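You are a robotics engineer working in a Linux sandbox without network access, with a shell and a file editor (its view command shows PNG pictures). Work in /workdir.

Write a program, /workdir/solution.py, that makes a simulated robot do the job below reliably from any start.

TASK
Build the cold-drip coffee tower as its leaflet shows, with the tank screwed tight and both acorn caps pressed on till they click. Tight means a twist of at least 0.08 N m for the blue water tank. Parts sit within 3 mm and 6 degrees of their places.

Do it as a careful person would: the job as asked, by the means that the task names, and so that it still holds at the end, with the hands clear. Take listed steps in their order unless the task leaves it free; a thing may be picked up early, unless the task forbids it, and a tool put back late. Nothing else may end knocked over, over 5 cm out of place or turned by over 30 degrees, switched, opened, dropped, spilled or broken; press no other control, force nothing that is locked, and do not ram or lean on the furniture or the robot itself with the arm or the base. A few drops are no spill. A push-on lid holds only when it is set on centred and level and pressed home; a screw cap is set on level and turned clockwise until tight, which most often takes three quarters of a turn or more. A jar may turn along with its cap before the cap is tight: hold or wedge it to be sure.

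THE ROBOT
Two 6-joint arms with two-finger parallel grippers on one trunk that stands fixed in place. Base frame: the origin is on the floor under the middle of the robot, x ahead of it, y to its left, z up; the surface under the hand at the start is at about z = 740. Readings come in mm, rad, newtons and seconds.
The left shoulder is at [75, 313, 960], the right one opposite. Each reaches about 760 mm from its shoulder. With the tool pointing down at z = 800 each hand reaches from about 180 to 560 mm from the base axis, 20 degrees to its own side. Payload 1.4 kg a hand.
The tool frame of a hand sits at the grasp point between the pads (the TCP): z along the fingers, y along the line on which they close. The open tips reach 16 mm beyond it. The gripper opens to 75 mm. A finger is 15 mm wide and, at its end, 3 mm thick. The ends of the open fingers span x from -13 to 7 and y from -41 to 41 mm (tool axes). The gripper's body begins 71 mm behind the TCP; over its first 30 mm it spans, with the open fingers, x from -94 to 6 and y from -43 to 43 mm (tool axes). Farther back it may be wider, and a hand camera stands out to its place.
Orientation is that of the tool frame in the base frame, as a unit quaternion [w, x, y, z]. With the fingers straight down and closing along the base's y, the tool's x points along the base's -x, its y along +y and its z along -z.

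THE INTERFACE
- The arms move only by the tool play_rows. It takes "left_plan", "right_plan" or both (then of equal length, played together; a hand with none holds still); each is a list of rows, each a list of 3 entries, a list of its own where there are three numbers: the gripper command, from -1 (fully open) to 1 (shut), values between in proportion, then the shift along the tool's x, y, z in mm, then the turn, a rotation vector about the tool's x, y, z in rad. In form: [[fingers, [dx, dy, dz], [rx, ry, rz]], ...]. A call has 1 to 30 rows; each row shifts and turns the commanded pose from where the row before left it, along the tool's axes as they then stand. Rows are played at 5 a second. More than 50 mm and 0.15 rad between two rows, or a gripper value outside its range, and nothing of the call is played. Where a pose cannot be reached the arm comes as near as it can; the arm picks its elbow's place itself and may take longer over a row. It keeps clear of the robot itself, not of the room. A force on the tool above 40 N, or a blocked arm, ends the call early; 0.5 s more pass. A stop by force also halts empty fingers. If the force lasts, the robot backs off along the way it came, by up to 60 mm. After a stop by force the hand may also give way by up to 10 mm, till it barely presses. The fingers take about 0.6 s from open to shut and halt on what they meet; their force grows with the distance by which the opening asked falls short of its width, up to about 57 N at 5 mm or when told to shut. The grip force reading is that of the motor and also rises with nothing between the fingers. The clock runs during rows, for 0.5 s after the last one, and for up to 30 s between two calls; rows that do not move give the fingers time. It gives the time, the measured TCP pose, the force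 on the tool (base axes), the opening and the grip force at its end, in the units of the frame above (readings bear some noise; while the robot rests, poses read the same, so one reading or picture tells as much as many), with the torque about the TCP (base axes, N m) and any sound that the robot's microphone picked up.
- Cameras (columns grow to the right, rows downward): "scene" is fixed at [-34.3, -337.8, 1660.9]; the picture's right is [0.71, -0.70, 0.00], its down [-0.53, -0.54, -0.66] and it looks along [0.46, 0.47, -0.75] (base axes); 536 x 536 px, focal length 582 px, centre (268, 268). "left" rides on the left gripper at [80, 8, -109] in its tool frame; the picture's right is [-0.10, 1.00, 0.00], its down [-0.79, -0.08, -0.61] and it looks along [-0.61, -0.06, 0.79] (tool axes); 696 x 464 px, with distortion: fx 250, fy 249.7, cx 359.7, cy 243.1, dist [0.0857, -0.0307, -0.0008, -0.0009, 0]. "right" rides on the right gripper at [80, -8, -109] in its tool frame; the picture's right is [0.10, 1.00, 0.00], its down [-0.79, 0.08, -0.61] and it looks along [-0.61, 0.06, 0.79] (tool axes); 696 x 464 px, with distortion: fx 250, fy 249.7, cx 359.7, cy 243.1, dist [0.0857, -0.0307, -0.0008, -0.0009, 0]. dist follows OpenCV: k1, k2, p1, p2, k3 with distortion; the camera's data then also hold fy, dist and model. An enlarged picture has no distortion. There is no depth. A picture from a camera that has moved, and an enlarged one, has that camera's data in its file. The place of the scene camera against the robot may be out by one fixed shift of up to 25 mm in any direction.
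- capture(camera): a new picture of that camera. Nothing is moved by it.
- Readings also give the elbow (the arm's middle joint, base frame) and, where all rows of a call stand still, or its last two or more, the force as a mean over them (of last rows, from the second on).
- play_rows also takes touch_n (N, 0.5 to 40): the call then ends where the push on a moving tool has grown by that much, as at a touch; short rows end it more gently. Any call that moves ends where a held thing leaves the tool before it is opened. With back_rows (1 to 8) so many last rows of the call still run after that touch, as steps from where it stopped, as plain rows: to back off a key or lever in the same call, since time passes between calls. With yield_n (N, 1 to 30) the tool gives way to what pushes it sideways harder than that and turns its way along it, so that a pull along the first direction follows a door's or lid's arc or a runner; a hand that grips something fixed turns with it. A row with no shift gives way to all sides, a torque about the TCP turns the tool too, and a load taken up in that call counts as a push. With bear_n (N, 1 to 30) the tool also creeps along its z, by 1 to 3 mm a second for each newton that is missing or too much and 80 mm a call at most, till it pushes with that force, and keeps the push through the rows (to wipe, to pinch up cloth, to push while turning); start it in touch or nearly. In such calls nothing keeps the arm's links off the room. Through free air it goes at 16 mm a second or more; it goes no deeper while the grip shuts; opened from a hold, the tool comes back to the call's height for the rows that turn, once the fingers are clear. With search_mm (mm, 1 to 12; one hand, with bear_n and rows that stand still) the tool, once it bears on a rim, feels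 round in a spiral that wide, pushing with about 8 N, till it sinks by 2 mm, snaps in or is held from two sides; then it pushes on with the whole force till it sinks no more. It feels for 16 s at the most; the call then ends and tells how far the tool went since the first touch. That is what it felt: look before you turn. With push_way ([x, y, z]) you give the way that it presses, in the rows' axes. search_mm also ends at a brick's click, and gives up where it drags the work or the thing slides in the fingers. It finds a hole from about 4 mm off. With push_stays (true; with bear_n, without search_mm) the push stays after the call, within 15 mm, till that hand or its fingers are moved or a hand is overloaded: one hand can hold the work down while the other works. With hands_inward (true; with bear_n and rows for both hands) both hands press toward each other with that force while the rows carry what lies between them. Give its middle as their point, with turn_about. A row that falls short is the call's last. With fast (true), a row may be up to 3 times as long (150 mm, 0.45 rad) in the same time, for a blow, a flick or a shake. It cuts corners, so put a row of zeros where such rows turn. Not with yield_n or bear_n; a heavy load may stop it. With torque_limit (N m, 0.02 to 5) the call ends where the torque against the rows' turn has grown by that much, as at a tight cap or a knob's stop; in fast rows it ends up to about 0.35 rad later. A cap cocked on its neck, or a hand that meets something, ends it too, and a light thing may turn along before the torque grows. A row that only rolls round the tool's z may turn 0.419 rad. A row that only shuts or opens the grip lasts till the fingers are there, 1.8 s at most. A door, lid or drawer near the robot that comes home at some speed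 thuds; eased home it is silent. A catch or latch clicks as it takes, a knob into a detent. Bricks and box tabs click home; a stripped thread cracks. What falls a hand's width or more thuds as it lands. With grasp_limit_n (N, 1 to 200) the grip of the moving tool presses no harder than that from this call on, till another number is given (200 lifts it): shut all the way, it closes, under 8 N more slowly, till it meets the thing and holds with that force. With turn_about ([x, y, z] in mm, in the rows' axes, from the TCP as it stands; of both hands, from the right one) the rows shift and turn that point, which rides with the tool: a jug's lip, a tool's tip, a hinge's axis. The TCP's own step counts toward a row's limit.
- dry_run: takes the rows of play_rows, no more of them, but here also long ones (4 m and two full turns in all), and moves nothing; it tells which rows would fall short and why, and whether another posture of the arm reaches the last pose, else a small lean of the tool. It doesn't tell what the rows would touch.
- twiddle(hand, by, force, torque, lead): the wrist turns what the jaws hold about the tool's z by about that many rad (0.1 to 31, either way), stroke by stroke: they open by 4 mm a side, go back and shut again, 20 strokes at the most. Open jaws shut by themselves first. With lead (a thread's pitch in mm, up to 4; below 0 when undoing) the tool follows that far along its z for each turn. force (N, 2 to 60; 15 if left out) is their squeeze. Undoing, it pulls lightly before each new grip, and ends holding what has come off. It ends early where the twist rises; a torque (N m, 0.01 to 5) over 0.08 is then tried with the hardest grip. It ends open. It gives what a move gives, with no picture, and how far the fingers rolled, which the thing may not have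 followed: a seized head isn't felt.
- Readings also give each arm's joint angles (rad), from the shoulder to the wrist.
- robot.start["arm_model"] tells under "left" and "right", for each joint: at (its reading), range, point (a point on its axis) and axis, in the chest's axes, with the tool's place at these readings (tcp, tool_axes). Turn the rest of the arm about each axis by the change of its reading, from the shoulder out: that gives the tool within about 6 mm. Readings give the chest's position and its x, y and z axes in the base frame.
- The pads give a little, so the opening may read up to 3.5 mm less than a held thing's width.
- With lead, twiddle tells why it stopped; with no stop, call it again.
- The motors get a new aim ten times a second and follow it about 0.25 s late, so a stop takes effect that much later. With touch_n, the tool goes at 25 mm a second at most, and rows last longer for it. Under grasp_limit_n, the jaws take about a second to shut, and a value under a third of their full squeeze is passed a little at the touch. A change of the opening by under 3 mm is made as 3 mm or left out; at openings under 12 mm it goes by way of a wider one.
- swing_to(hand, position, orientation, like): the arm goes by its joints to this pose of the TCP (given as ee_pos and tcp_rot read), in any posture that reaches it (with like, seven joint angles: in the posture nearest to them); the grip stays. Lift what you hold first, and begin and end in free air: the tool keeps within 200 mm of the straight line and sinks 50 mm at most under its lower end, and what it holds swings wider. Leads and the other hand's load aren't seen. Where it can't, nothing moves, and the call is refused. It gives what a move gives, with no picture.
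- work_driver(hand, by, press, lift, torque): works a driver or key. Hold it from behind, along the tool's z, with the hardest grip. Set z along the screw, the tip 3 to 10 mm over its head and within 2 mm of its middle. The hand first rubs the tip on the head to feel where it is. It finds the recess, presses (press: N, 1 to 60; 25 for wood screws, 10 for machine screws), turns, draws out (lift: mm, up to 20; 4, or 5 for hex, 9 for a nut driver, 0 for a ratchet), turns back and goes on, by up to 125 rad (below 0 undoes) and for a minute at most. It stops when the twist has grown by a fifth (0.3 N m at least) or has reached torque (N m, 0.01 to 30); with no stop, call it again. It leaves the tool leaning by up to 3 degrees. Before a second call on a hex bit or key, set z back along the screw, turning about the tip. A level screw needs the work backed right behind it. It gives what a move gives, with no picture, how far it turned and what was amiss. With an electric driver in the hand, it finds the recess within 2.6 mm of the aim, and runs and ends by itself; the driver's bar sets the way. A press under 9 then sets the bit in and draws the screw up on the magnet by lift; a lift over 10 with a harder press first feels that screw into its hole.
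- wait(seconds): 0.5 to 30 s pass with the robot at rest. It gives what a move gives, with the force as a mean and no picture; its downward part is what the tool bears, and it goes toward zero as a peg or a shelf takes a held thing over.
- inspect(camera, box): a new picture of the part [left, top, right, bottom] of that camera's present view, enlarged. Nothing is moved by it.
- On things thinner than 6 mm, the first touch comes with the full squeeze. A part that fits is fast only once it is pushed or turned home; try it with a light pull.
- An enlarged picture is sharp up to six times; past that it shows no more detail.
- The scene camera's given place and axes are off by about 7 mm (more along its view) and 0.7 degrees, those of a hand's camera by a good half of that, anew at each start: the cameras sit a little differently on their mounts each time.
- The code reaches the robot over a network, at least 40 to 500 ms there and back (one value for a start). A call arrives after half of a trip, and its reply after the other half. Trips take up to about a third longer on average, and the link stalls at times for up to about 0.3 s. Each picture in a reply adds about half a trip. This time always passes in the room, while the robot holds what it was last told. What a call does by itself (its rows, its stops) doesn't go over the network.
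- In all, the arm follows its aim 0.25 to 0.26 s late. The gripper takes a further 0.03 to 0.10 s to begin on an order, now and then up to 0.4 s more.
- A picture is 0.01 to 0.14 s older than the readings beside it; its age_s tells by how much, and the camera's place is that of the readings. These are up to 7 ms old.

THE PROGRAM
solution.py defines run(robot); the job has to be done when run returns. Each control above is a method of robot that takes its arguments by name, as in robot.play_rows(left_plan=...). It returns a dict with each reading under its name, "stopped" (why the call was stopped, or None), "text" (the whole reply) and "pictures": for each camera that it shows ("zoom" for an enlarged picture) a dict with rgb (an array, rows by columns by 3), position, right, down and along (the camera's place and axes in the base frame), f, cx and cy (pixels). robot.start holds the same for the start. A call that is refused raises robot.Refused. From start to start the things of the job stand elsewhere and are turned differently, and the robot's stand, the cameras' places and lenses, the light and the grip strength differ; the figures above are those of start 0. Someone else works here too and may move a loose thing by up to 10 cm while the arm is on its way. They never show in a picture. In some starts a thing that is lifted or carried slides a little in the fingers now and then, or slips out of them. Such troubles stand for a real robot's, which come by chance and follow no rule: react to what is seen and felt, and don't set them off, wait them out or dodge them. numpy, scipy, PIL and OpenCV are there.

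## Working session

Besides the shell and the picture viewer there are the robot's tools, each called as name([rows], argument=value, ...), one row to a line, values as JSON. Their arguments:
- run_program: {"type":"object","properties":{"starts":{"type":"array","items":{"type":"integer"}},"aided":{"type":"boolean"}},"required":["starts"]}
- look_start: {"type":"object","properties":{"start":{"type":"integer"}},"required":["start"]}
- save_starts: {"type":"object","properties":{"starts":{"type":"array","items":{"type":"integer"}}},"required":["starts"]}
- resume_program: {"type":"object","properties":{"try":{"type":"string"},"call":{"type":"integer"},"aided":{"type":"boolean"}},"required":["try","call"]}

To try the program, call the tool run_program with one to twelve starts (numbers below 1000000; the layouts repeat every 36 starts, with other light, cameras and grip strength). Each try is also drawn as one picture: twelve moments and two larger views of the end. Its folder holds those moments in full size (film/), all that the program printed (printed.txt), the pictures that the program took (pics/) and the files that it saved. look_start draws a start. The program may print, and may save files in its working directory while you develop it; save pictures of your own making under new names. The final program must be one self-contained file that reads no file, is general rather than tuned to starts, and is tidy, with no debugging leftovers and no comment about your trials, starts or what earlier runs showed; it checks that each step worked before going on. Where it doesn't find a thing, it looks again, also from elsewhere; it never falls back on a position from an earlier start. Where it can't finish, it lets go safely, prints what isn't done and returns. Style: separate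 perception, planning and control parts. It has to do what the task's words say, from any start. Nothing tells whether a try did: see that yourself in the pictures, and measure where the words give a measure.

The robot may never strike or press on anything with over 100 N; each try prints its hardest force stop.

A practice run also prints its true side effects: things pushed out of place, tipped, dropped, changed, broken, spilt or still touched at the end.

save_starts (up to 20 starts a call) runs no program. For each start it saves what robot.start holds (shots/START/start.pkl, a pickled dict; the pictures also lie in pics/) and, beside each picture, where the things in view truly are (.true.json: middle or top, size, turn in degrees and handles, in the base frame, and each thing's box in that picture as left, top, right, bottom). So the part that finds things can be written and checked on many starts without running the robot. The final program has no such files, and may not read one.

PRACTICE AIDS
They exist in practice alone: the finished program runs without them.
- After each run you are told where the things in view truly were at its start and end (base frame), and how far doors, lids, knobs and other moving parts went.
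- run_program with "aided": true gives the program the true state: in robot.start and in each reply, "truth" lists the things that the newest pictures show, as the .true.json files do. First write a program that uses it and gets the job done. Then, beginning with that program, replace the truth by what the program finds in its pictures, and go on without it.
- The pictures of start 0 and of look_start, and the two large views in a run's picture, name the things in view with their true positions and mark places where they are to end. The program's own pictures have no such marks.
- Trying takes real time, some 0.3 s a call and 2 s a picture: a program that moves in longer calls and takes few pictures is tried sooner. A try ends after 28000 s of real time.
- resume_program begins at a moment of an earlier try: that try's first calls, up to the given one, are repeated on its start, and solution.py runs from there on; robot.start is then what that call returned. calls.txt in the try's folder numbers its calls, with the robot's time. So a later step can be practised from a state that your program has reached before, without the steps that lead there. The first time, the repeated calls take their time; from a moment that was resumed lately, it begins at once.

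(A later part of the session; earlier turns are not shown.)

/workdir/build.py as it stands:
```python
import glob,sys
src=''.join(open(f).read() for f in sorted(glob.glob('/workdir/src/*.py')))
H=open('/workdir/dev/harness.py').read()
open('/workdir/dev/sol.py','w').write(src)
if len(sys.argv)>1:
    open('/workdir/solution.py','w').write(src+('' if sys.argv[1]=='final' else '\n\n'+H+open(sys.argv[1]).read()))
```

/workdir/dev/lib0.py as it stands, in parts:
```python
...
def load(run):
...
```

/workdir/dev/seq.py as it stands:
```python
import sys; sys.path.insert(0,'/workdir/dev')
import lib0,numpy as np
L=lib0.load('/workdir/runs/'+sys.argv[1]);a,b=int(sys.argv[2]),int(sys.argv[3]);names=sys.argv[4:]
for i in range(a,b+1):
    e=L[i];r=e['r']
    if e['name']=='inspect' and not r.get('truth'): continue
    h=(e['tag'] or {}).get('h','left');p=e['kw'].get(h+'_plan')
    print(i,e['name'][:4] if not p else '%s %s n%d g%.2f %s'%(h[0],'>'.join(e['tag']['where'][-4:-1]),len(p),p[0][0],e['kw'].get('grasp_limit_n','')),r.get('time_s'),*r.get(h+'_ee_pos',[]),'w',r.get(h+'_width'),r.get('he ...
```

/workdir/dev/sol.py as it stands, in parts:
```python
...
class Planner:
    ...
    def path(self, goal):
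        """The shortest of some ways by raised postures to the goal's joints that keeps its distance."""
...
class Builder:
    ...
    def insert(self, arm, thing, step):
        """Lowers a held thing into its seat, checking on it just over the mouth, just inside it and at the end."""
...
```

```bash
cd /workdir && cat dev/harness.py | head -150; cat dev/t1.py | head -40
```

```text
# appended to the program in development
import sys, os, pickle, time, traceback
sys.path.insert(0, '/workdir/dev')
import lib0
cv2.setNumThreads(1)
np.set_printoptions(precision=1, suppress=True, linewidth=220)
DEV = dict(n=0, calls=0, t=0.0)
class Rec(lib0.Rec):
    def _put(s, name, kw, r):
        DEV['calls'] += name != 'start'; DEV['t'] = r.get('time_s', DEV['t'])
        if r.get('truth'): DEV['truth'] = r['truth']
        extra = [l for l in r.get('text', '').split('\n') if l and not l.startswith(('left', 'right', 'chest', 'time', 'head'))]
        if name not in ('inspect', 'start', 'capture') and (extra or r.get('stopped')): print('   TEXT', DEV['calls'], r.get('stopped'), extra)
        super()._put(name, kw, r)
def overlay(view, outlines):
    im = np.ascontiguousarray(view.image[..., ::-1])
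    for o in outlines:
        if o.view is view:
            for a, k in zip(o.project()[0], o.matches()):
                if np.all(np.abs(a) < 5000): cv2.circle(im, (int(a[0]*16), int(a[1]*16)), 14, (0,255,0) if k else (0,0,255), -1, cv2.LINE_AA, 4)
    return im[::-1, ::-1]
def six(T): return np.r_[T[:3, 3], rotvec(T) / DEG]
def dump(obj, name):
    import types
    mod = sys.modules.setdefault('sol', types.ModuleType('sol'))
    for k, v in list(globals().items()):
        if isinstance(v, type) and v.__module__ in (__name__, 'sol'): v.__module__ = 'sol'; setattr(mod, k, v)
    class P(pickle.Pickler):
        def persistent_id(s, o):
            if isinstance(o, (Lathe, Plate)): return next((k for k, v in SHAPES.items() if v is o), None)
    with open(name, 'wb') as f: P(f).dump(obj)
def undump(name):
    class U(pickle.Unpickler):
        def persistent_load(s, k): return SHAPES[k]
        def find_class(s, m, n): return globals()[n] if m == 'sol' else super().find_class(m, n)
    return U(open(name, 'rb')).load()
def wrap(cls, name):
    def deco(f):
        old = getattr(cls, name); setattr(cls, name, lambda *a, **k: f(old, *a, **k))
    return deco
@wrap(Eyes, 'close_up')
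def _(old, self, *a, **k):
    v = old(self, *a, **k); DEV.setdefault('views', []).append((v, DEV['calls'])); return v
@wrap(Eyes, 'look')
def _(old, self, hands, points, groups, *a, **k):
    DEV['n'] += 1; DEV['views'] = []; t = time.process_time(); thing = groups[-1][-1]; before = thing.pose
    dump((self.scene, hands, points, groups), 'L/%03d.pkl' % DEV['n'])
    fit = old(self, hands, points, groups, *a, **k)
    line = '  look %d c%d t%.0f cpu%.1f %s sup %.2f moved %s' % (DEV['n'], DEV['calls'], DEV['t'], time.process_time() - t, thing.name[:7], fit.support(thing), np.r_[thing.position - before[:3, 3], rotvec(thing.pose @ inverse(before)) / DEG])
    if len(groups) > 1:
        line += ' tower ' + ' '.join('%d' % (100 * fit.support(b)) for b in groups[0])
        if DEV.get('step'): line += ' off seat %s tilt %.1f' % (thing.position - self.scene.seat(*DEV['step'])[0][:3, 3], tilt_of(thing.pose) / DEG)
    line += ' hand ' + ' '.join('%.1f' % norm(h.deviation) for h in hands)
    print(line)
    cv2.imwrite('L/%03d.jpg' % DEV['n'], np.hstack([cv2.resize(overlay(v, fit.outlines), (696, 464)) for v, _ in DEV['views']]))
    pickle.dump([(c, v.nominal_focal, v.centre) for v, c in DEV['views']], open('L/%03d.views' % DEV['n'], 'wb'))
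    return fit
@wrap(Arm, 'steer')
def _(old, self, tool, point, *a, **k):
    c = DEV['calls']; r = old(self, tool, point, *a, **k)
    print('   steer', DEV['calls'] - c, r, apply(self.hand.pose, point) - apply(tool, point), 'rot', rotvec(self.hand.pose @ inverse(tool)) / DEG); return r
@wrap(Arm, 'lower')
def _(old, self, tool, point, *a, **k):
    c = DEV['calls']; DEV['trail'] = []; r = old(self, tool, point, *a, **k)
    print('   lower', DEV['calls'] - c, r, ' '.join('%.1f,%.1f,%.1f' % tuple(-m) for m in DEV['trail'] + [self.miss(tool, point)]), 'rot', rotvec(self.hand.pose @ inverse(tool)) / DEG); return r
@wrap(Arm, 'correction')
def _(old, self, shift, point, tool):
    DEV.setdefault('trail', []).append(self.miss(tool, point)); return old(self, shift, point, tool)
@wrap(Builder, 'stroke')
def _(old, self, arm, tool, foot, span, near, idle):
    DEV['tw'] = []; i = np.median(idle[-20:] or [0.1]); r = old(self, arm, tool, foot, span, near, idle)
    print('   twists c%d span %.0f idle %.0f' % (DEV['calls'], span / DEG, 100 * i), *DEV['tw'], r, *self.sounds); return r
@wrap(Arm, 'twist')
def _(old, self):
    r = old(self); s, b = (truth('square'), truth('base')) if 'truth' in DEV else (None, None)
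    DEV['tw'].append('%.0f' % (100 * r) + ('/%d' % ((s['yaw'] - b['yaw'] + 90) % 180 - 90) if s and b else '')); return r
@wrap(Builder, 'build')
def _(old, self, step):
    DEV['step'] = step; print('STEP', step)
    try: r = old(self, step)
    except Exception: fail(); raise
    checkpoint(self, STEPS.index(step)); return r
@wrap(Builder, 'survey')
def _(old, self):
    try: r = old(self)
    except Exception: fail(); raise
    checkpoint(self, 'survey'); return r
@wrap(Builder, 'press_home')
def _(old, self, arm, *a, **k):
    DEV['trail'] = []; r = old(self, arm, *a, **k)
    print('   press', bool(self.sounds), 3 * len(DEV['trail']), 'N', self.sounds, ' '.join('%.1f,%.1f,%.1f' % tuple(-m) for m in DEV['trail'][1:])); return r
@wrap(Arm, 'call')
def _(old, self, *a, **k):
    self.robot.tag = dict(h=self.hand.name, before=self.command, where=[f.name for f in traceback.extract_stack()[-14:] if f.name not in ('_', '<lambda>')]); return old(self, *a, **k)
@wrap(Arm, 'shut')
def _(old, self, *a, **k):
    p = self.hand.pose; r = old(self, *a, **k); T = self.hand.pose
    print('   shut', self.hand.name, self.hand.opening, 'tilt %.0f head %.0f' % (np.arccos(-T[2,2]) / DEG, np.arctan2(T[1,2], T[0,2]) / DEG), 'hand moved', six(inverse(p) @ T)); return r
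def begin(robot, state=None):
    sys.stdout = open('out.txt', 'w', buffering=1); os.makedirs('L', exist_ok=True)
    robot = Rec(robot); B = Builder(robot)
    if state:
        scene, arms, B.left_by, B.taken_at = undump(state); B.hands = scene.hands; B.scene = B.eyes.scene = scene
        for n, arm in B.arms.items():
            arm.hand, arm.hands = B.hands[n], list(B.hands.values()); arm.command, arm.jaws, arm.in_step = arms[n]
    return B
def checkpoint(B, name):
    dump((B.scene, {n: (a.command, a.jaws, a.in_step) for n, a in B.arms.items()}, B.left_by, B.taken_at), 'L/state_%s.pkl' % name); print('CHECKPOINT', name, 'call', DEV['calls'], 't', DEV['t'], 'cpu %.0f' % time.process_time(), 'rss', __import__('resource').getrusage(0).ru_maxrss // 1024, time.strftime('%H:%M'))
def fail():
    e = sys.exc_info()[1]; print('FAIL', repr(e), [(f.name, f.lineno) for f in traceback.extract_tb(e.__traceback__) if f.name not in ('_', '<lambda>')])
def begin_at(robot, run, look, call, hand='left', jaws=1.0):
    robot.start['pictures'] = {h: robot.capture(camera=h)['pictures'][h] for h in HANDS}
    B = begin(robot); L = lib0.load('/workdir/runs/' + run)
    scene = undump('/workdir/runs/%s/L/%03d.pkl' % (run, look))[0]; B.hands = scene.hands; B.scene = B.eyes.scene = scene
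    for n, arm in B.arms.items():
        arm.hand, arm.hands = B.hands[n], list(B.hands.values()); arm.hand.read(robot.start)
        arm.command = next((e['tag']['before'] for e in L[call + 1:] if e['name'] != 'inspect' and e['tag']['h'] == n), arm.hand.joints)
    B.arms[hand].jaws = jaws
    return B
def truth(name): return next((t for t in DEV['truth'] if name in t['name']), None)
_run = run
def run(robot):
    real = sys.stdout; sys.stdout = open('out.txt', 'w', buffering=1); os.makedirs('L', exist_ok=True)
    robot = Rec(robot); _run(robot)
    print(*[l[:110] for l in open('out.txt').read().split('\n') if l.startswith(('Trying', 'Stopped', 'Not done', 'The tower'))][-4:], sep='\n', file=real)
```

```bash
cd /workdir && cat dev/t12.py | head -170; cat dev/acts.py | head -120; cat dev/variants.txt | head
```

```text
def job():
    import fcntl
    with open('/workdir/dev/variants.txt', 'r+') as f:
        fcntl.flock(f, fcntl.LOCK_EX); lines = f.read().split('\n'); f.seek(0); f.truncate(); f.write('\n'.join(lines[1:]))
    return lines[0]
BEDS = {'52': ('053_start52', 123, 876), '54': ('053_start54', 132, 970)}
class Boom(Exception): pass
def run(robot):
    real = sys.stdout; code = job(); bed = BEDS[os.getcwd().split('start')[-1]]; B = begin_at(robot, *bed); S = B.scene; arm = B.arms['left']
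    DEV['truth'] = robot.start['truth']; step = DEV['step'] = ('tank', 0); tank = S.tower[step]; rng = np.random.default_rng(2)
    st = dict(i=-1, T=DEV['truth'], off=np.zeros(3), free=False)
    def say(*a): print(*a); print(*a, file=real)
    def rim(): return np.array(truth('valve')['centre']) + st['off']
    def chk(label):
        A, C = ({t['name']: t for t in T if 'post' not in t['name'] and 'cap' not in t['name'] and not (st['free'] and 'valve' in t['name'])} for T in (st['T'], DEV['truth'])); st['T'] = DEV['truth']
        j = max(abs((A[k]['yaw'] - C[k]['yaw'] + 180) % 360 - 180) for k in A if k in C), max(norm(np.subtract(A[k]['centre'], C[k]['centre'])) for k in A if k in C)
        print('G', st['i'], label, apply(inverse(arm.hand.pose), rim()), '%d/%d' % j, arm.hand.opening, *['%d,%d,%d/%d/%d' % (*truth(n)['centre'], truth(n)['yaw'], truth(n)['tilt']) for n in ('valve', 'base') if truth(n)])
        if j[0] > 9 or j[1] > 15 or B.sounds:
            say('JOLT', st['i'], label, '%d/%d' % j, *B.sounds)
            if j[1] > 15 or B.sounds: raise Boom
    def look():
        h = -B.look_at_tower(arm, tank, step)[2]; st['off'] = tank.position + 60.7 * UP - truth('valve')['centre']; return h
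    def head(): return bearing('left', rim()) - 10 * DEG
    def target(tilt=35, below=20, dh=0, fwd=0): return tool_pose(rim() - below * UP + fwd * rot((head() + dh * DEG) * UP)[:, 0], tilt * DEG, head() + dh * DEG) @ pose(-PINCH)
    def cycles(n, turn=15, harsh=0.7, squeeze=15, **g):
        for i in range(n):
            st['i'] = i; tool = target(**g); arm.steer(tool, PINCH, 1.0, 2.0, tries=2); chk('steer'); arm.shut(squeeze); chk('shut')
            if not arm.grips(56.1): say('NO GRIP', i); raise Boom
            a = rng.uniform(0, 7); d = np.array([5 * np.cos(a), 5 * np.sin(a), rng.uniform(-6, 1)]) * harsh
            goal = shifted(turned(tool, -rng.uniform(0, turn) * DEG * UP, rim()), d)
            arm.follow([arm.command + arm.hand.joints_for(goal)[0] - arm.hand.joints_for(tool)[0]], 36); chk('move'); arm.open(75); chk('open')
        say('NONE in', n)
    def transfer(between=None, **g):
        t0 = next(t for t in lib0.load('/workdir/runs/' + bed[0])[0]['r']['truth'] if 'valve' in t['name']); st['free'] = True
        arm.steer(target(**g), PINCH, 1.0, 2.0, tries=2); arm.shut(15); chk('take'); top = apply(inverse(arm.hand.pose), truth('valve')['centre'] + 65 * UP); arm.slide(shifted(arm.hand.pose, 55 * UP)); chk('lift')
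        if between: between(); B.sounds.clear(); st['T'] = DEV['truth']
        def goal(h, k=0):
            v = truth('valve'); c = np.array(v['centre']); turn = wrapped((t0['yaw'] - v['yaw']) * DEG, np.pi / 2) + k * np.pi / 2
            return shifted(turned(arm.hand.pose, turn * UP + (v['tilt'] > 1) * np.cross(unit(apply(arm.hand.pose, top) - c), UP), c), t0['centre'] - c + h * UP)
        tool = max((goal(60, k) for k in range(4)), key=lambda T: arm.hand.joints_for(T)[1])
        S.forget(tank); S.forget(S.tower[('valve', 0)]); B.rest(B.arms['right'])
        arm.slide(shifted(tool, 190 * UP), 30); arm.slide(tool, 30)
        for h in (45, 36, 25, 10, 0): arm.lower(goal(h), apply(inverse(arm.hand.pose), truth('valve')['centre']), t0['centre'][2] + 22); chk('lower')
        arm.ease(); arm.open(75); chk('put'); st['free'] = False; say('put', truth('valve')['centre'], t0['centre'])
    exec(open('/workdir/dev/acts.py').read(), env := {**globals(), **locals()})
    try:
        arm.nudge(rng.uniform(-1, 1, 3), PINCH, arm.hand.pose); arm.shut(4); arm.open(75); chk('first'); look()
        h0 = np.arctan2(arm.hand.pose[1, 2], arm.hand.pose[0, 2])
        arm.trace([turned(arm.hand.pose, a * UP, tank.position) for a in np.linspace(0, head() - h0, 10)], Arm.BRISK)
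        exec(code, env)
    except Boom: pass
    except Exception as e: fail(); say('EXC', st['i'], str(e)[-130:])
def stir(n, excess=5, tilt=35, depth=12, pace=8):
    arm.slide(shifted(arm.hand.pose, 45 * UP)); arm.shut(10)
    tool = tool_pose(rim() - depth * UP, tilt * DEG, head()) @ pose((-7, 0, -16))
    skin = np.vstack([apply(tool, FINGERS[s][0].skin) for s in FINGERS]) - rim(); skin = skin[skin[:, 2] < 0] * LEVEL
    centre = (skin.max(0) + skin.min(0)) / 2; tool = shifted(tool, -centre); skin -= centre
    arm.steer(shifted(tool, 22 * UP), PINCH, 2, 3); arm.steer(tool, PINCH, 2, 1.5); chk('in')
    for i in range(n):
        for q in range(4):
            st['i'] = (i, q); ways = [rot(-a * UP)[:, 0] for a in np.linspace(q, q + 1, 8) * np.pi / 2]
            arm.trace([shifted(tool, u * (25.2 + excess - (skin @ u).max())) for u in ways], pace); chk('stir')
        if i % 2 == 1 or i == n - 1: arm.slide(tool); say('orbit', i, 'height %.1f' % look())
def wiggle(n, squeeze=15, **g):
    tool = target(**g); arm.steer(tool, PINCH, 1.0, 2.0, tries=2); arm.shut(squeeze); chk('shut'); tool = arm.hand.pose; r = rim()
    for i in range(n):
        st['i'] = i; tools = [arm.hand.pose]
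        for k in range(4): tools.append(shifted(turned(tool, rng.uniform(-5, 5) * DEG * UP, r), [*rng.uniform(-2, 2, 2), (3, -2)[k % 2]]))
        arm.trace([blend(a, b, s) for a, b in zip(tools, tools[1:]) for s in (0.1, 0.5, 0.9)], 5); chk('wiggle')
    say('NONE in wiggles', n)
def pluck(n, reach=4):
    arm.slide(backed_off(arm.hand.pose)); best = []
    for end in (1, -1):
        post = S.tower[('socket post', end)]; P = Planner(S, arm.hand, [B.hands['right']])
        for tilt in (55, 65, 75, 85):
            for dh in range(-60, 61, 15):
                T = tool_pose(post.position + 38 * UP, tilt * DEG, bearing('left', post.position) + dh * DEG) @ pose(-PINCH); c = P.strain([T, backed_off(T)])
                if c < 5: best.append((c + P.crowding(T, 34, []), tilt, dh, end, T))
    c, tilt, dh, end, tool = min(best, key=lambda o: o[0]); say('pluck', '%.1f' % c, tilt, dh, end)
    arm.jaws = 1 - 2 * 34 / 75; B.go(arm, arm.hand.joints_for(backed_off(tool))[0])
    post = S.tower[('socket post', end)]; B.eyes.look([arm.hand], apply(post.pose, post.shape.skin), [[p for p in S.tower.values() if p.name not in BURIED]])
    tool = tool_pose(post.position + 38 * UP, tilt * DEG, bearing('left', post.position) + dh * DEG) @ pose(-PINCH)
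    for i in range(n):
        st['i'] = i; arm.steer(tool, PINCH, 1.0, 2.0, tries=1); chk('steer'); arm.shut(15); chk('shut')
        if not arm.grips(18): say('NO GRIP', i); raise Boom
        a = rng.uniform(0, 7); goal = shifted(tool, (reach * np.cos(a), reach * np.sin(a), 0))
        arm.follow([arm.command + arm.hand.joints_for(goal)[0] - arm.hand.joints_for(tool)[0]], 36); chk('move'); arm.open(34); chk('open')
    say('NONE in plucks', n)
def topple():
    top = arm.hand.pose; u = S.tower[BASE].pose[:3, 1]; u = u * np.sign(u[0])
    arm.shut(40); arm.slide(shifted(top, -75 * u)); arm.slide(shifted(top, -75 * u - 115 * UP)); arm.slide(shifted(top, 25 * u - 125 * UP), 8); arm.slide(shifted(top, -40 * u)); arm.call('wait', seconds=3)
```

```bash
cd /workdir && grep -n "class Rec" -A28 dev/lib0.py | head -60; ls runs/070_start54 | head -20; head -5 runs/070_start54/calls.txt; du -sh runs; df -h /workdir | tail -1
```

```text
44:class Rec:
45-    def __init__(s,robot):
46-        s._r=robot;s.start=robot.start;s.Refused=robot.Refused;s.f=open('log.pkl','wb');s.tag=None
47-        s._put('start',{},robot.start)
48-    def _put(s,name,kw,r):
49-        r=dict(r);r['pictures']={c:{k:v for k,v in p.items() if k!='rgb'} for c,p in r.get('pictures',{}).items()}
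50-        pickle.dump(dict(name=name,kw=kw,r=r,tag=s.tag),s.f);s.f.flush()
51-    def __getattr__(s,name):
52-        def f(**kw):
53-            r=getattr(s._r,name)(**kw);s._put(name,kw,r);return r
54-        return f
55-def load(run):
56-    import glob
57-    out=[]
58-    with open(run+'/log.pkl','rb') as f:
59-        while True:
60-            try: out.append(pickle.load(f))
61-            except EOFError: break
62-    pics=[p for p in sorted(glob.glob(run+'/pics/*.png'),key=lambda p:int(p.split('/')[-1].split('_')[0])) if not p.split('/')[-1].startswith('000_')]
63-    i=0
64-    for e in out[1:]:
65-        for c,p in e['r']['pictures'].items():
66-            if i<len(pics): p['file']=pics[i]
67-            i+=1
68-    return out
69-class Arm:
70-    def __init__(s,robot,h):
71-        s.robot=robot;s.h=h;s.r=robot.start;s.cmd=readpose(s.r,h);s.g=-1
72-    def rows(s,Ts):
L
calls.txt
film
film.png
log.pkl
out.txt
pics
printed.txt
solution.py
1 1.6 s play_rows
2 4.5 s play_rows
3 4.6 s inspect
4 4.8 s inspect
5 6.8 s play_rows
5.1G	runs
/dev/vda        252G  6.9G   75G   9% /
```

```bash
cd /workdir && ls runs | sed 's/_start/ /' | awk '{a[$1]=a[$1]" "$2} END {for (k in a) print k, a[k]}' | sort | head -80; ls dev dev/toy | head -100
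```

```text
002  0
003  0
004  0 1
005  1
006  1
007  1
008  10 11 12 13 2 3 4 5 6 7 8 9
009  8 9
010  8
011  1 11 8 9
012  2 5 8 9
013  2 8 9
014  2 8 9
015  10 4
016  0 11 13 14 17 18 3 4 6 7
017  13
018  13
019  13
020  13
021  13
022  13
023  0 11 13 14 17 18 3 4 6 7
024  13
025  17
026  17
027  17
028  17
029  17
030  17
031  17
032  17
033  17
034  17
035  17
036  11
037  17
038  17
039  17
040  17
041  17
042  17
043  11
044  11
045  13 14 17 7
046  17
047  17
048  0 11 13 14 17 4 47 53 6 7
049  0 11 13 14 17 7
050  14 17 7
051  1 13 14 17 2 4 5 7 8 9
052  9
053  36 39 42 46 48 51 52 54 55 83
054  52
055  54
056  54
057  54
058  54
059  54
060  54
061  54
062  54
063  54
064  54
065  54
066  54
067  54
068  0 11 13 14 17 4 52 54
069  54
070  54
dev:
__pycache__
acts.py
allp.py
bench.py
brief.py
cache_051_start1.pkl
cache_051_start13.pkl
cache_051_start14.pkl
cache_051_start17.pkl
cache_051_start2.pkl
cache_051_start4.pkl
cache_051_start5.pkl
cache_051_start7.pkl
cache_051_start8.pkl
cache_051_start9.pkl
cache_053_start36.pkl
cache_053_start39.pkl
cache_053_start42.pkl
cache_053_start46.pkl
cache_053_start48.pkl
cache_053_start51.pkl
cache_053_start52.pkl
cache_053_start54.pkl
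cache_053_start55.pkl
cache_053_start83.pkl
cal.py
calerr.py
calv.py
caps.py
data.py
dims.py
e1.py
e2.py
ed.py
events.py
fitkin.py
gaps.py
harness.py
heights.py
jolts.py
lib0.py
margins.py
mkscene.py
mock.py
mockall.sh
models.py
near.py
ortho.py
perview.py
plantest.py
plot.py
radial.py
rd.py
recal.py
relook.py
replay.py
resurvey.py
resweep.py
rims.py
seq.py
sfm.py
shape.py
shape2.py
shelfmap.py
slides.py
sol.py
stale.py
strokes.py
surv.py
sway.py
t1.py
t10.py
t11.py
t12.py
t13.py
t2.py
t3.py
t4.py
t4_tail.py
t5.py
t5_tail.py
t6.py
t6_tail.py
t7.py
t7_tail.py
t8.py
t8_tail.py
t9.py
t9_tail.py
tablez.py
tails.sh
tanks.py
thr.py
throws.py
toy
tp_051_start1.pkl
tp_051_start13.pkl
tp_051_start14.pkl
tp_051_start17.pkl
```

```bash
cd /workdir && for r in runs/051_* runs/053_*; do echo "$r $(grep -c twists $r/out.txt) $(grep -E '^(Trying|Stopped|Not done|The tower)' $r/out.txt | cut -c1-60 | tr '\n' '|' | cut -c1-200)"; done; for r in runs/023_*; do echo "$r $(grep -c twists $r/out.txt) $(tail -2 $r/out.txt | cut -c1-80 | tr '\n' '|')"; done; ls dev/toy
```

```text
runs/051_start1 12 The tower is built.|
runs/051_start13 7 Trying again: the left arm stopped: stopped in row 4 (left h|Trying again: the base isn't where it should be.|Trying again: the base isn't where it should be.|Trying again: not found: base.|Stopped: n
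runs/051_start14 14 Trying again: the square-hole shelf isn't where it should be|The tower is built.|
runs/051_start17 0 Trying again: the filter can't be put down as it is held.|Trying again: the filter can't be put down as it is held.|Trying again: the filter can't be put down as it is held.|Trying again: the filter c
runs/051_start2 13 The tower is built.|
runs/051_start4 12 Trying again: the funnel isn't where it should be.|The tower is built.|
runs/051_start5 0 Trying again: the collar isn't where it should be.|Trying again: the collar isn't where it should be.|Trying again: not found: collar.|Trying again: not found: collar.|Stopped: not found: collar.|Not 
runs/051_start7 12 The tower is built.|
runs/051_start8 16 The tower is built.|
runs/051_start9 0 Trying again: the square-hole shelf isn't where it should be|Trying again: not found: square-hole shelf.|Trying again: not found: square-hole shelf.|Trying again: not found: square-hole shelf.|Stopped
runs/053_start36 13 The tower is built.|
runs/053_start39 13 The tower is built.|
runs/053_start42 14 The tower is built.|
runs/053_start46 4 Trying again: the left arm stopped: stopped in row 6 (left h|Trying again: the left arm stopped: stopped in row 1 (left h|Trying again: the base isn't where it should be.|Trying again: the tank isn't 
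runs/053_start48 0 Trying again: not found: two-pin post, socket post.|Trying again: not found: two-pin post, socket post.|Trying again: not found: two-pin post, socket post.|Trying again: not found: two-pin post, socke
runs/053_start51 12 The tower is built.|
runs/053_start52 2 Trying again: the tank isn't where it should be.|Trying again: the base isn't where it should be.|Trying again: the base isn't where it should be.|Trying again: not found: base.|Stopped: not found: ba
runs/053_start54 7 Trying again: the filter isn't where it should be.|Trying again: the base isn't where it should be.|Trying again: the base isn't where it should be.|Trying again: not found: base.|Trying again: the ba
runs/053_start55 15 Trying again: the carafe isn't where it should be.|Trying again: the left arm stopped: stopped in row 5 (left h|Trying again: the left arm stopped: stopped in row 8 (left h|Trying again: the left arm 
runs/053_start83 0 Trying again: not found: two-pin post, socket post.|Trying again: not found: two-pin post, socket post.|Trying again: not found: two-pin post, socket post.|Trying again: not found: two-pin post, socke
runs/023_start0 16   look 143 c1019 t1440 cpu0.4 lid sup 0.85 moved [-0.7 -0.7 -1.2  0.2 -0.   0.2]|CHECKPOINT 17 call 1019 t 1440.1 cpu 127 rss 228 10:30|
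runs/023_start11 20   look 151 c1086 t1680 cpu0.9 lid sup 0.85 moved [ 0.4 -0.6 -1.   0.3  0.2  0. ]|CHECKPOINT 17 call 1086 t 1679.8 cpu 150 rss 227 10:41|
runs/023_start13 3 FAIL IndexError('list index out of range') [('run', 2030), ('accomplish', 1927),|CHECKPOINT end call 909 t 1336.2 cpu 116 rss 228 10:17|
runs/023_start14 1 FAIL IndexError('list index out of range') [('run', 2030), ('accomplish', 1927),|CHECKPOINT end call 938 t 1182.4 cpu 117 rss 228 10:06|
runs/023_start17 0 FAIL IndexError('list index out of range') [('run', 2030), ('accomplish', 1927),|CHECKPOINT end call 816 t 1295.4 cpu 117 rss 228 10:09|
runs/023_start18 17   look 150 c1113 t1949 cpu0.9 lid sup 0.86 moved [-0.2  0.1 -1.3  0.2  0.2  0.6]|CHECKPOINT 17 call 1113 t 1948.6 cpu 146 rss 228 10:52|
runs/023_start3 16   look 144 c1063 t1548 cpu1.1 lid sup 0.85 moved [-0.3  0.6 -0.9  0.2 -0.   0.2]|CHECKPOINT 17 call 1063 t 1548.0 cpu 137 rss 228 10:36|
runs/023_start4 12 FAIL IndexError('list index out of range') [('run', 2030), ('accomplish', 1927),|CHECKPOINT end call 1048 t 1357.4 cpu 144 rss 229 10:28|
runs/023_start6 17   look 150 c1095 t1512 cpu1.2 lid sup 0.86 moved [ 0.7 -0.4 -1.2  0.3  0.1 -0. ]|CHECKPOINT 17 call 1095 t 1511.6 cpu 135 rss 227 10:32|
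runs/023_start7 2 FAIL IndexError('list index out of range') [('run', 2030), ('accomplish', 1927),|CHECKPOINT end call 878 t 1241.7 cpu 114 rss 228 10:11|
MUJOCO_LOG.TXT
mc.py
mc2.py
mc3.py
s0.txt
s1.txt
scan.py
tower.py
```

View /workdir/runs/053_start51/film.png

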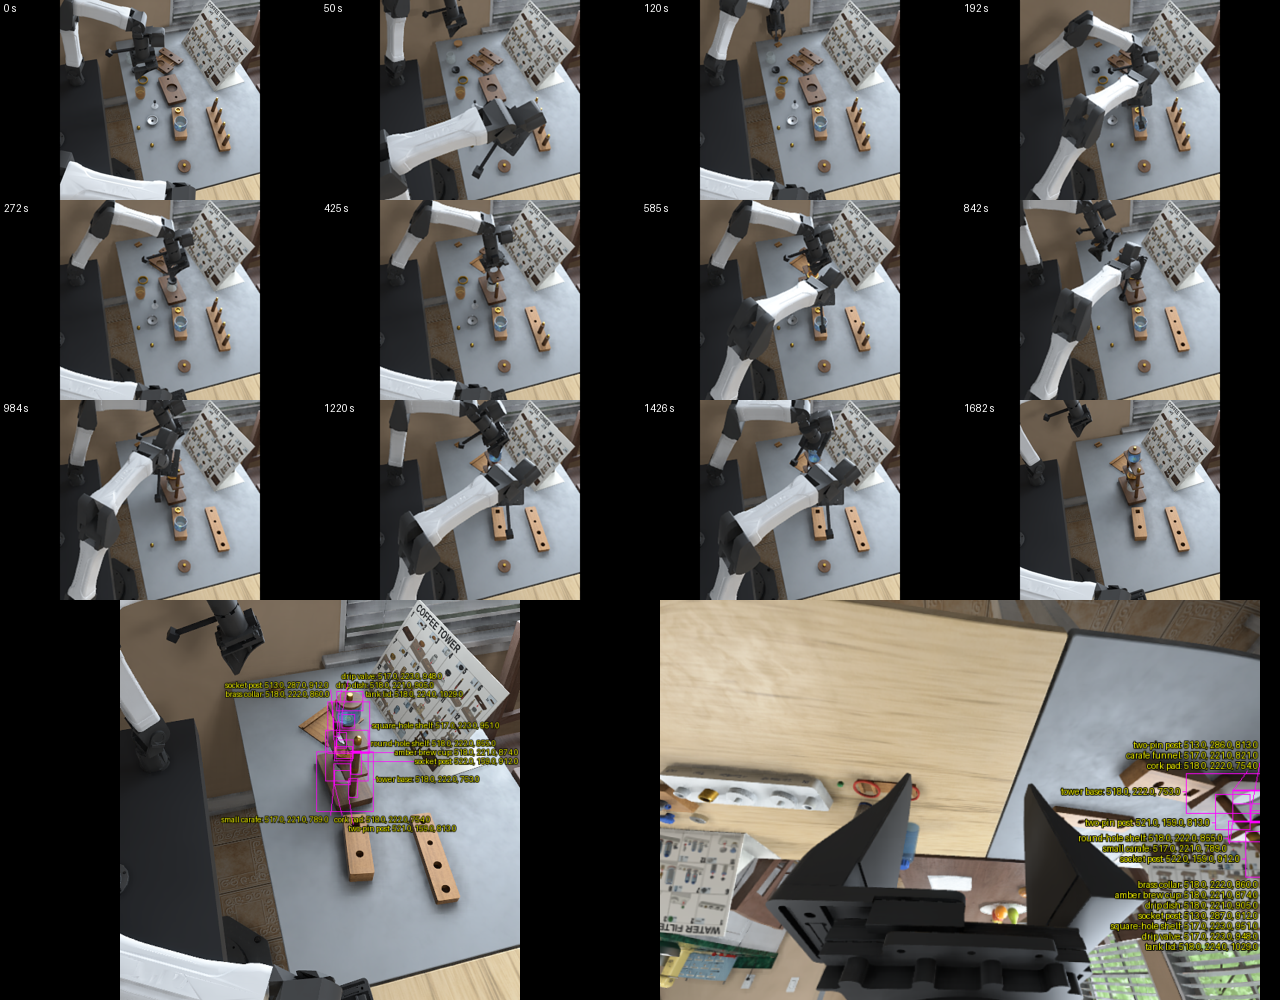

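```bash
cd /workdir && python3 build.py >/dev/null && cat > tmp/q.py <<'E'
import sys; sys.path.insert(0,'/workdir/dev')
import lib0, numpy as np
from scipy.spatial.transform import Rotation as R
np.set_printoptions(precision=1,suppress=True,linewidth=200)
for run,a,b in (('070_start54',0,75),('069_start54',30,90)):
    L=lib0.load('/workdir/runs/'+run); print(run,len(L)); last=None
    for i,e in enumerate(L[a:b],a):
        r=e['r']
        if e['name']=='inspect' or 'left_ee_pos' not in r: continue
        T={t['name']:t for t in r.get('truth',[])}
        v=next((t for n,t in T.items() if 'valve' in n),None)
        q=r['left_tcp_rot']; M=R.from_quat(np.roll(q,-1)).as_matrix(); head=np.degrees(np.arctan2(M[1,2],M[0,2]))
        w=(e['tag'] or {}).get('where',[])[-4:-2]
        if 'lower' in w and last=='lower': continue
        last='lower' if 'lower' in w else None
        print(i,w,r['left_width'],'head %.0f'%head, v and (M.T@(np.array(v['centre'])-r['left_ee_pos'])), v and (v['yaw'],v['tilt'],round((v['yaw']-head)%180)), r.get('heard') or '')
E
python3 tmp/q.py | head -90; grep -v '^G\|steer\|shut' runs/070_start54/out.txt | cut -c1-200 | head -20
```

```text
070_start54 265
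0 [] 55.2 head -58 [46.  -2.4 54.6] (-121.0, 1, 117) 
1 ['<module>', 'run'] 55.2 head -58 [46.3 -3.  54. ] (-121.0, 1, 117) 
2 ['<module>', 'run'] 55.5 head -59 [45.5 -2.3 54.7] (-121.0, 1, 118) 
3 ['<module>', 'run'] 75.0 head -59 [45.2 -1.5 55.1] (-121.0, 0, 118) 
6 ['run', 'trace'] 75.0 head -21 [49.1  1.  55.8] (-121.0, 0, 80) 
7 ['slide', 'trace'] 75.0 head -34 [43.8 -1.5 61.1] (-121.0, 0, 93) 
8 ['transfer', 'steer'] 75.0 head -34 [43.3 -1.1 61.4] (-121.0, 0, 93) 
9 ['transfer', 'steer'] 75.0 head -34 [43.2 -1.1 61.9] (-121.0, 0, 93) 
10 ['<module>', 'transfer'] 55.0 head -34 [43.4  0.1 59.6] (-119.0, 1, 95) 
11 ['slide', 'trace'] 55.0 head -34 [49.1 -8.7 58.8] (-119.0, 3, 95) 
12 ['transfer', 'topple'] 54.8 head -35 [48.8 -8.2 59.3] (-119.0, 4, 96) 
13 ['slide', 'trace'] 54.8 head -34 [42.  -1.8 59.8] (-118.0, 4, 96) 
14 ['slide', 'trace'] 54.8 head -35 [41.8 -1.1 58.4] (-118.0, 3, 97) 
15 ['slide', 'trace'] 54.8 head -35 [43.5  3.8 57.5] (-117.0, 6, 98) 
16 ['slide', 'trace'] 54.8 head -34 [42.2 -1.6 59.9] (-118.0, 4, 96) thud
17 ['run', '<module>'] 54.8 head -34 [42.2 -1.6 59.9] (-118.0, 4, 96) 
18 ['rest', 'travel'] 54.8 head -34 [42.2 -1.5 59.8] (-118.0, 4, 96) 
19 ['slide', 'trace'] 54.8 head -24 [42.7 11.7 57.3] (-106.0, 3, 98) 
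20 ['slide', 'trace'] 54.8 head -24 [44.3 13.1 60.4] (-106.0, 2, 98) 
21 ['transfer', 'lower'] 54.8 head -24 [43.7 11.9 60.3] (-106.0, 2, 98) 
52 ['transfer', 'ease'] 54.8 head -26 [44.9 10.8 60.5] (-106.0, 2, 100) 
53 ['<module>', 'transfer'] 74.8 head -26 [46.7 11.1 59.7] (-106.0, 0, 100) 
54 ['slide', 'trace'] 74.8 head -45 [49.6  7.5 60.8] (-106.0, 0, 119) 
55 ['cycles', 'steer'] 74.8 head -46 [49.6  7.6 60.6] (-106.0, 0, 120) 
56 ['cycles', 'steer'] 74.8 head -46 [50.6  7.2 61.2] (-106.0, 0, 120) 
57 ['<module>', 'cycles'] 55.0 head -46 [50.5  7.2 61.3] (-106.0, 0, 120) 
58 ['<module>', 'cycles'] 55.0 head -56 [50.8  5.4 60.2] (-112.0, 0, 124) 
59 ['<module>', 'cycles'] 75.0 head -56 [53.2  4.2 63.6] (-111.0, 0, 125) 
60 ['slide', 'trace'] 75.0 head -45 [51.9  7.2 61.2] (-111.0, 0, 114) 
61 ['cycles', 'steer'] 75.0 head -45 [51.   7.1 61.3] (-111.0, 0, 114) 
62 ['cycles', 'steer'] 75.0 head -45 [48.3  7.4 60.8] (-111.0, 0, 114) 
63 ['<module>', 'cycles'] 55.5 head -45 [48.4  9.4 60.6] (-110.0, 1, 115) 
64 ['<module>', 'cycles'] 55.5 head -48 [48.   6.  59.8] (-112.0, 0, 116) 
65 ['<module>', 'cycles'] 75.0 head -48 [48.6  6.4 59.9] (-112.0, 0, 116) 
66 ['slide', 'trace'] 75.0 head -46 [53.2  7.2 62.5] (-112.0, 0, 114) 
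67 ['cycles', 'steer'] 75.0 head -45 [53.   6.8 62.4] (-112.0, 0, 113) 
68 ['cycles', 'steer'] 75.0 head -45 [52.8  7.6 61.7] (-112.0, 0, 113) 
69 ['<module>', 'cycles'] 55.5 head -45 [48.8 10.6 61.4] (-111.0, 1, 114) 
70 ['<module>', 'cycles'] 55.5 head -46 [49.3  8.9 60.7] (-112.0, 0, 114) 
71 ['<module>', 'cycles'] 75.0 head -47 [49.4 10.  60.8] (-112.0, 0, 115) 
72 ['slide', 'trace'] 75.0 head -45 [50.7  6.2 60.9] (-112.0, 0, 113) 
73 ['cycles', 'steer'] 75.0 head -45 [47.1  7.2 60.9] (-112.0, 0, 113) 
74 ['<module>', 'cycles'] 55.2 head -45 [47.   7.9 60.9] (-111.0, 1, 114) 
069_start54 40
30 ['transfer', 'lower'] 55.0 head -22 [43.2 12.7 62.7] (-106.0, 1, 96) 
34 ['transfer', 'ease'] 55.0 head -22 [43.5 12.4 63.2] (-106.0, 1, 96) 
35 ['<module>', 'transfer'] 75.0 head -22 [45.3 12.2 64.3] (-106.0, 0, 96) 
36 ['slide', 'trace'] 75.0 head -45 [47.   6.7 61. ] (-106.0, 0, 119) 
37 ['<module>', 'cycles'] 55.2 head -45 [47.4  8.  60.3] (-106.0, 0, 119) 
38 ['<module>', 'cycles'] 55.2 head -55 [47.   5.1 59.6] (-112.0, 1, 123) 
39 ['<module>', 'cycles'] 75.0 head -55 [-13.2 -14.8  86.7] (-168.0, 66, 67) 
  look 1 c5 t1260 cpu3.5 tank sup 0.54 moved [-0.4 -0.2 -1.4  0.3  0.  -0.1] tower 0 0 0 0 0 0 0 0 0 0 67 90 49 88 75 off seat [-0.  -0.1  2. ] tilt 0.3 hand 1.2 1.9
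   TEXT 16 None ['heard: thud']
   lower 4 True -2.0,4.0,12.0 -0.9,3.3,8.5 -2.0,0.8,3.7 -0.6,0.0,2.4 -2.1,0.7,-2.5 rot [1.5 0.8 0.2]
   lower 4 True -3.0,-1.0,7.0 -1.2,-2.2,7.6 -0.8,-1.9,6.4 -2.0,-0.4,2.2 -1.1,-1.2,-1.0 rot [-0.2  0.9 -0.2]
   lower 4 True -2.0,-2.0,10.0 0.8,-0.5,10.0 -0.9,-0.8,6.9 1.0,1.9,1.4 -0.5,1.3,-1.3 rot [0.3 1.  0.3]
   lower 15 True 1.0,4.0,14.0 0.6,3.2,14.1 -0.1,3.1,13.3 0.3,2.5,12.9 -0.3,1.2,12.4 1.2,0.3,13.6 0.2,-0.6,11.5 0.9,-1.4,11.2 1.3,-1.2,11.6 1.0,-1.2,11.3 1.1,-1.1,11.3 -0.8,0.4,8.8 -0.1,-0.3,8.6 -1.4,0
   lower 4 True -1.0,-0.0,8.0 1.6,-0.0,7.5 0.8,-0.0,5.0 0.3,0.5,1.3 0.2,0.4,-0.3 rot [ 1.2  0.1 -0.1]
put [506.0, -17.0, 772.0] [507.0, -16.0, 772.0]
NONE in 45
```

View /workdir/runs/070_start54/film.png

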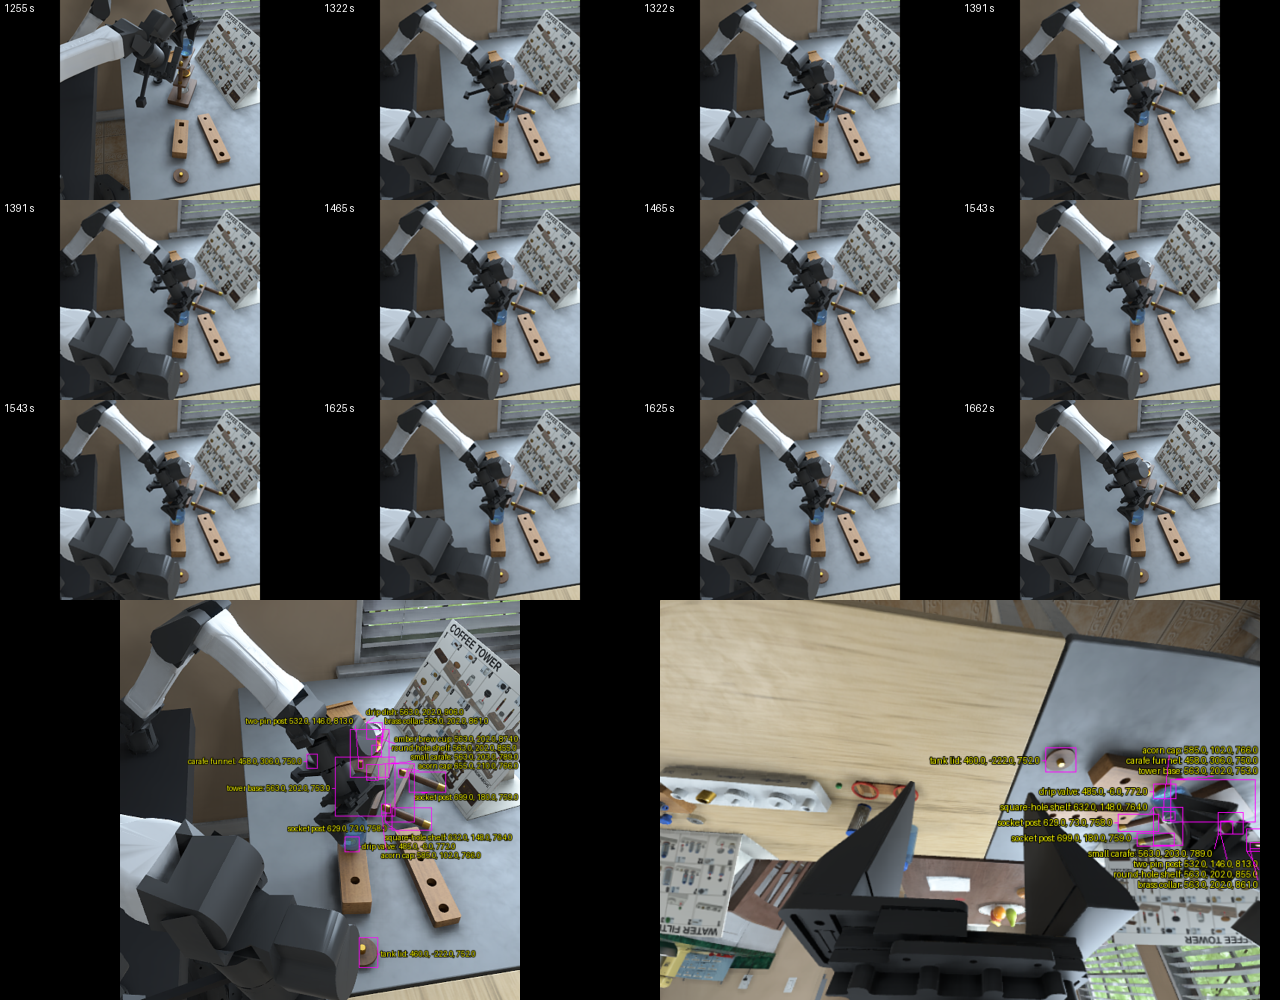

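```bash
cd /workdir && cat dev/slides.py | head -50; cat dev/throws.py | head -40; python3 dev/seq.py 053_start54 528 540 funnel carafe dish 2>&1 | cut -c1-220 | head -20
```

```text
# in-hand shifts of the held thing between looks, by start
import sys,glob,pickle,numpy as np; sys.path.insert(0,'/workdir/dev')
import sol; from sol import *
class U(pickle.Unpickler):
    def persistent_load(s,k): return SHAPES[k]
for st in sys.argv[2:]:
    prev=None;out=[]
    for f in sorted(glob.glob('/workdir/runs/%s_start%s/L/[0-9]*.pkl'%(sys.argv[1],st))):
        scene,hands,points,groups=U(open(f,'rb')).load(); t=groups[-1][-1]
        if isinstance(t.parent,Hand):
            loc=inverse(t.parent.pose)@t.pose
            if prev is not None:
                n+=1
                if n==2: d=loc@inverse(prev); out.append('%.1f'%norm(apply(d,PINCH)-PINCH))
            else: n=0
            prev=loc
        else: prev=None
    print(st,*out)
import sys,glob; sys.path.insert(0,'/workdir/dev')
import lib0,numpy as np
np.set_printoptions(precision=0,suppress=True)
for d in sorted(glob.glob('/workdir/runs/0[2-9]*')):
    n=d.split('/')[-1]
    if n[:3]<sys.argv[1] or n[:3] in ('045','047','048','049'): continue
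    try: L=lib0.load(d)
    except Exception: continue
    prev=None
    for i,e in enumerate(L):
        r=e['r']
        if 'left_ee_pos' not in r or not r.get('truth'): continue
        T={t['name']:t for t in r['truth']}; P=lib0.readpose(r,'left')
        if prev and 'drip valve' in prev[0] and prev[0]['drip valve']['centre'][2]>940 and prev[1][2,3]>985 and 'square-hole shelf' in prev[0]:
            A=prev[0]; ks=[k for k in T if k in A and 'post' not in k and 'cap' not in k and 'lid' not in k and 'valve' not in k]
            mv=max(np.linalg.norm(np.subtract(T[k]['centre'],A[k]['centre'])) for k in ks); yw=max(abs((T[k]['yaw']-A[k]['yaw']+180)%360-180) for k in ks if 'shelf' not in k)
            if mv>12 or yw>6:
                y=prev[1][:3,1]; h=np.cross(y,[0,0,1]); R=np.array([h,y,[0,0,1]]); p=e['kw'].get('left_plan') or [[0]]
                dv=lambda k: R@np.subtract(T[k]['centre'],A[k]['centre']) if k in T and k in A else None
                print(n,i,(e['tag'] or {}).get('where',['',''])[-2],'w %.0f>%.0f'%(prev[2],r['left_width']),'head %.0f'%np.degrees(np.arctan2(h[1],h[0])),'hand',R@(P-prev[1])[:3,3],'shelf',dv('square-hole shelf'),'base',dv('tower base'),(r['stopped'] or '')[:22]); break
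        prev=(T,P,r['left_width'])
528 l lower>lower>nudge n1 g1.00  654.5 559.1 199.8 933.2 w 51.0  small:564,202,789/-142/0 caraf:565,202,821/-105/0 drip :563,203,911/-68/0
529 l lower>lower>nudge n1 g1.00  655.4 558.9 199.8 930.8 w 51.0  small:564,202,789/-142/0 caraf:565,202,821/-105/0 drip :563,203,909/-68/0
530 l lower>lower>nudge n1 g1.00  656.2 559.3 199.8 927.9 w 51.0  small:564,202,789/-142/0 caraf:565,202,821/-105/0 drip :563,203,906/-68/0
531 insp None w None  small:564,202,789/-142/0 caraf:565,202,821/-105/0 drip :563,203,906/-68/0
532 insp None w None  small:564,202,789/-142/0 caraf:565,202,821/-105/0 drip :563,203,906/-68/0
533 l let_go>ease>follow n3 g1.00  658.7 558.5 201.3 928.8 w 51.0  small:563,203,789/-144/0 caraf:439,286,759/151/50 drip :562,204,907/-68/0
534 l fasten>let_go>shut n2 g1.00 3 659.7 558.8 201.0 929.4 w 51.5  small:563,203,789/-144/0 caraf:462,286,758/-72/35 drip :563,204,907/-68/0
535 l fasten>let_go>open n1 g-0.76 200 660.7 558.8 200.9 929.4 w 65.5  small:563,203,789/-144/0 caraf:458,306,750/-55/0 drip :563,204,905/-68/0
536 l fasten>let_go>rise n1 g-0.76  661.5 559.6 200.4 931.6 w 65.5  small:563,203,789/-144/0 caraf:458,306,750/-55/0 drip :563,204,905/-68/0
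537 l slide>trace>follow n7 g-0.76  663.6 536.4 204.6 982.1 w 65.5  small:563,203,789/-144/0 caraf:458,306,750/-55/0 drip :563,204,905/-68/0
538 insp None w None  small:563,203,789/-144/0 caraf:458,306,750/-55/0 drip :563,204,905/-68/0
539 insp None w None  small:563,203,789/-144/0 caraf:458,306,750/-55/0 drip :563,204,905/-68/0
540 r rest>travel>follow n17 g-1.00  669.5 293.8 -419.2 1017.7 w 75.0  small:563,203,789/-144/0 caraf:458,306,750/-55/0 drip :563,204,905/-68/0
```

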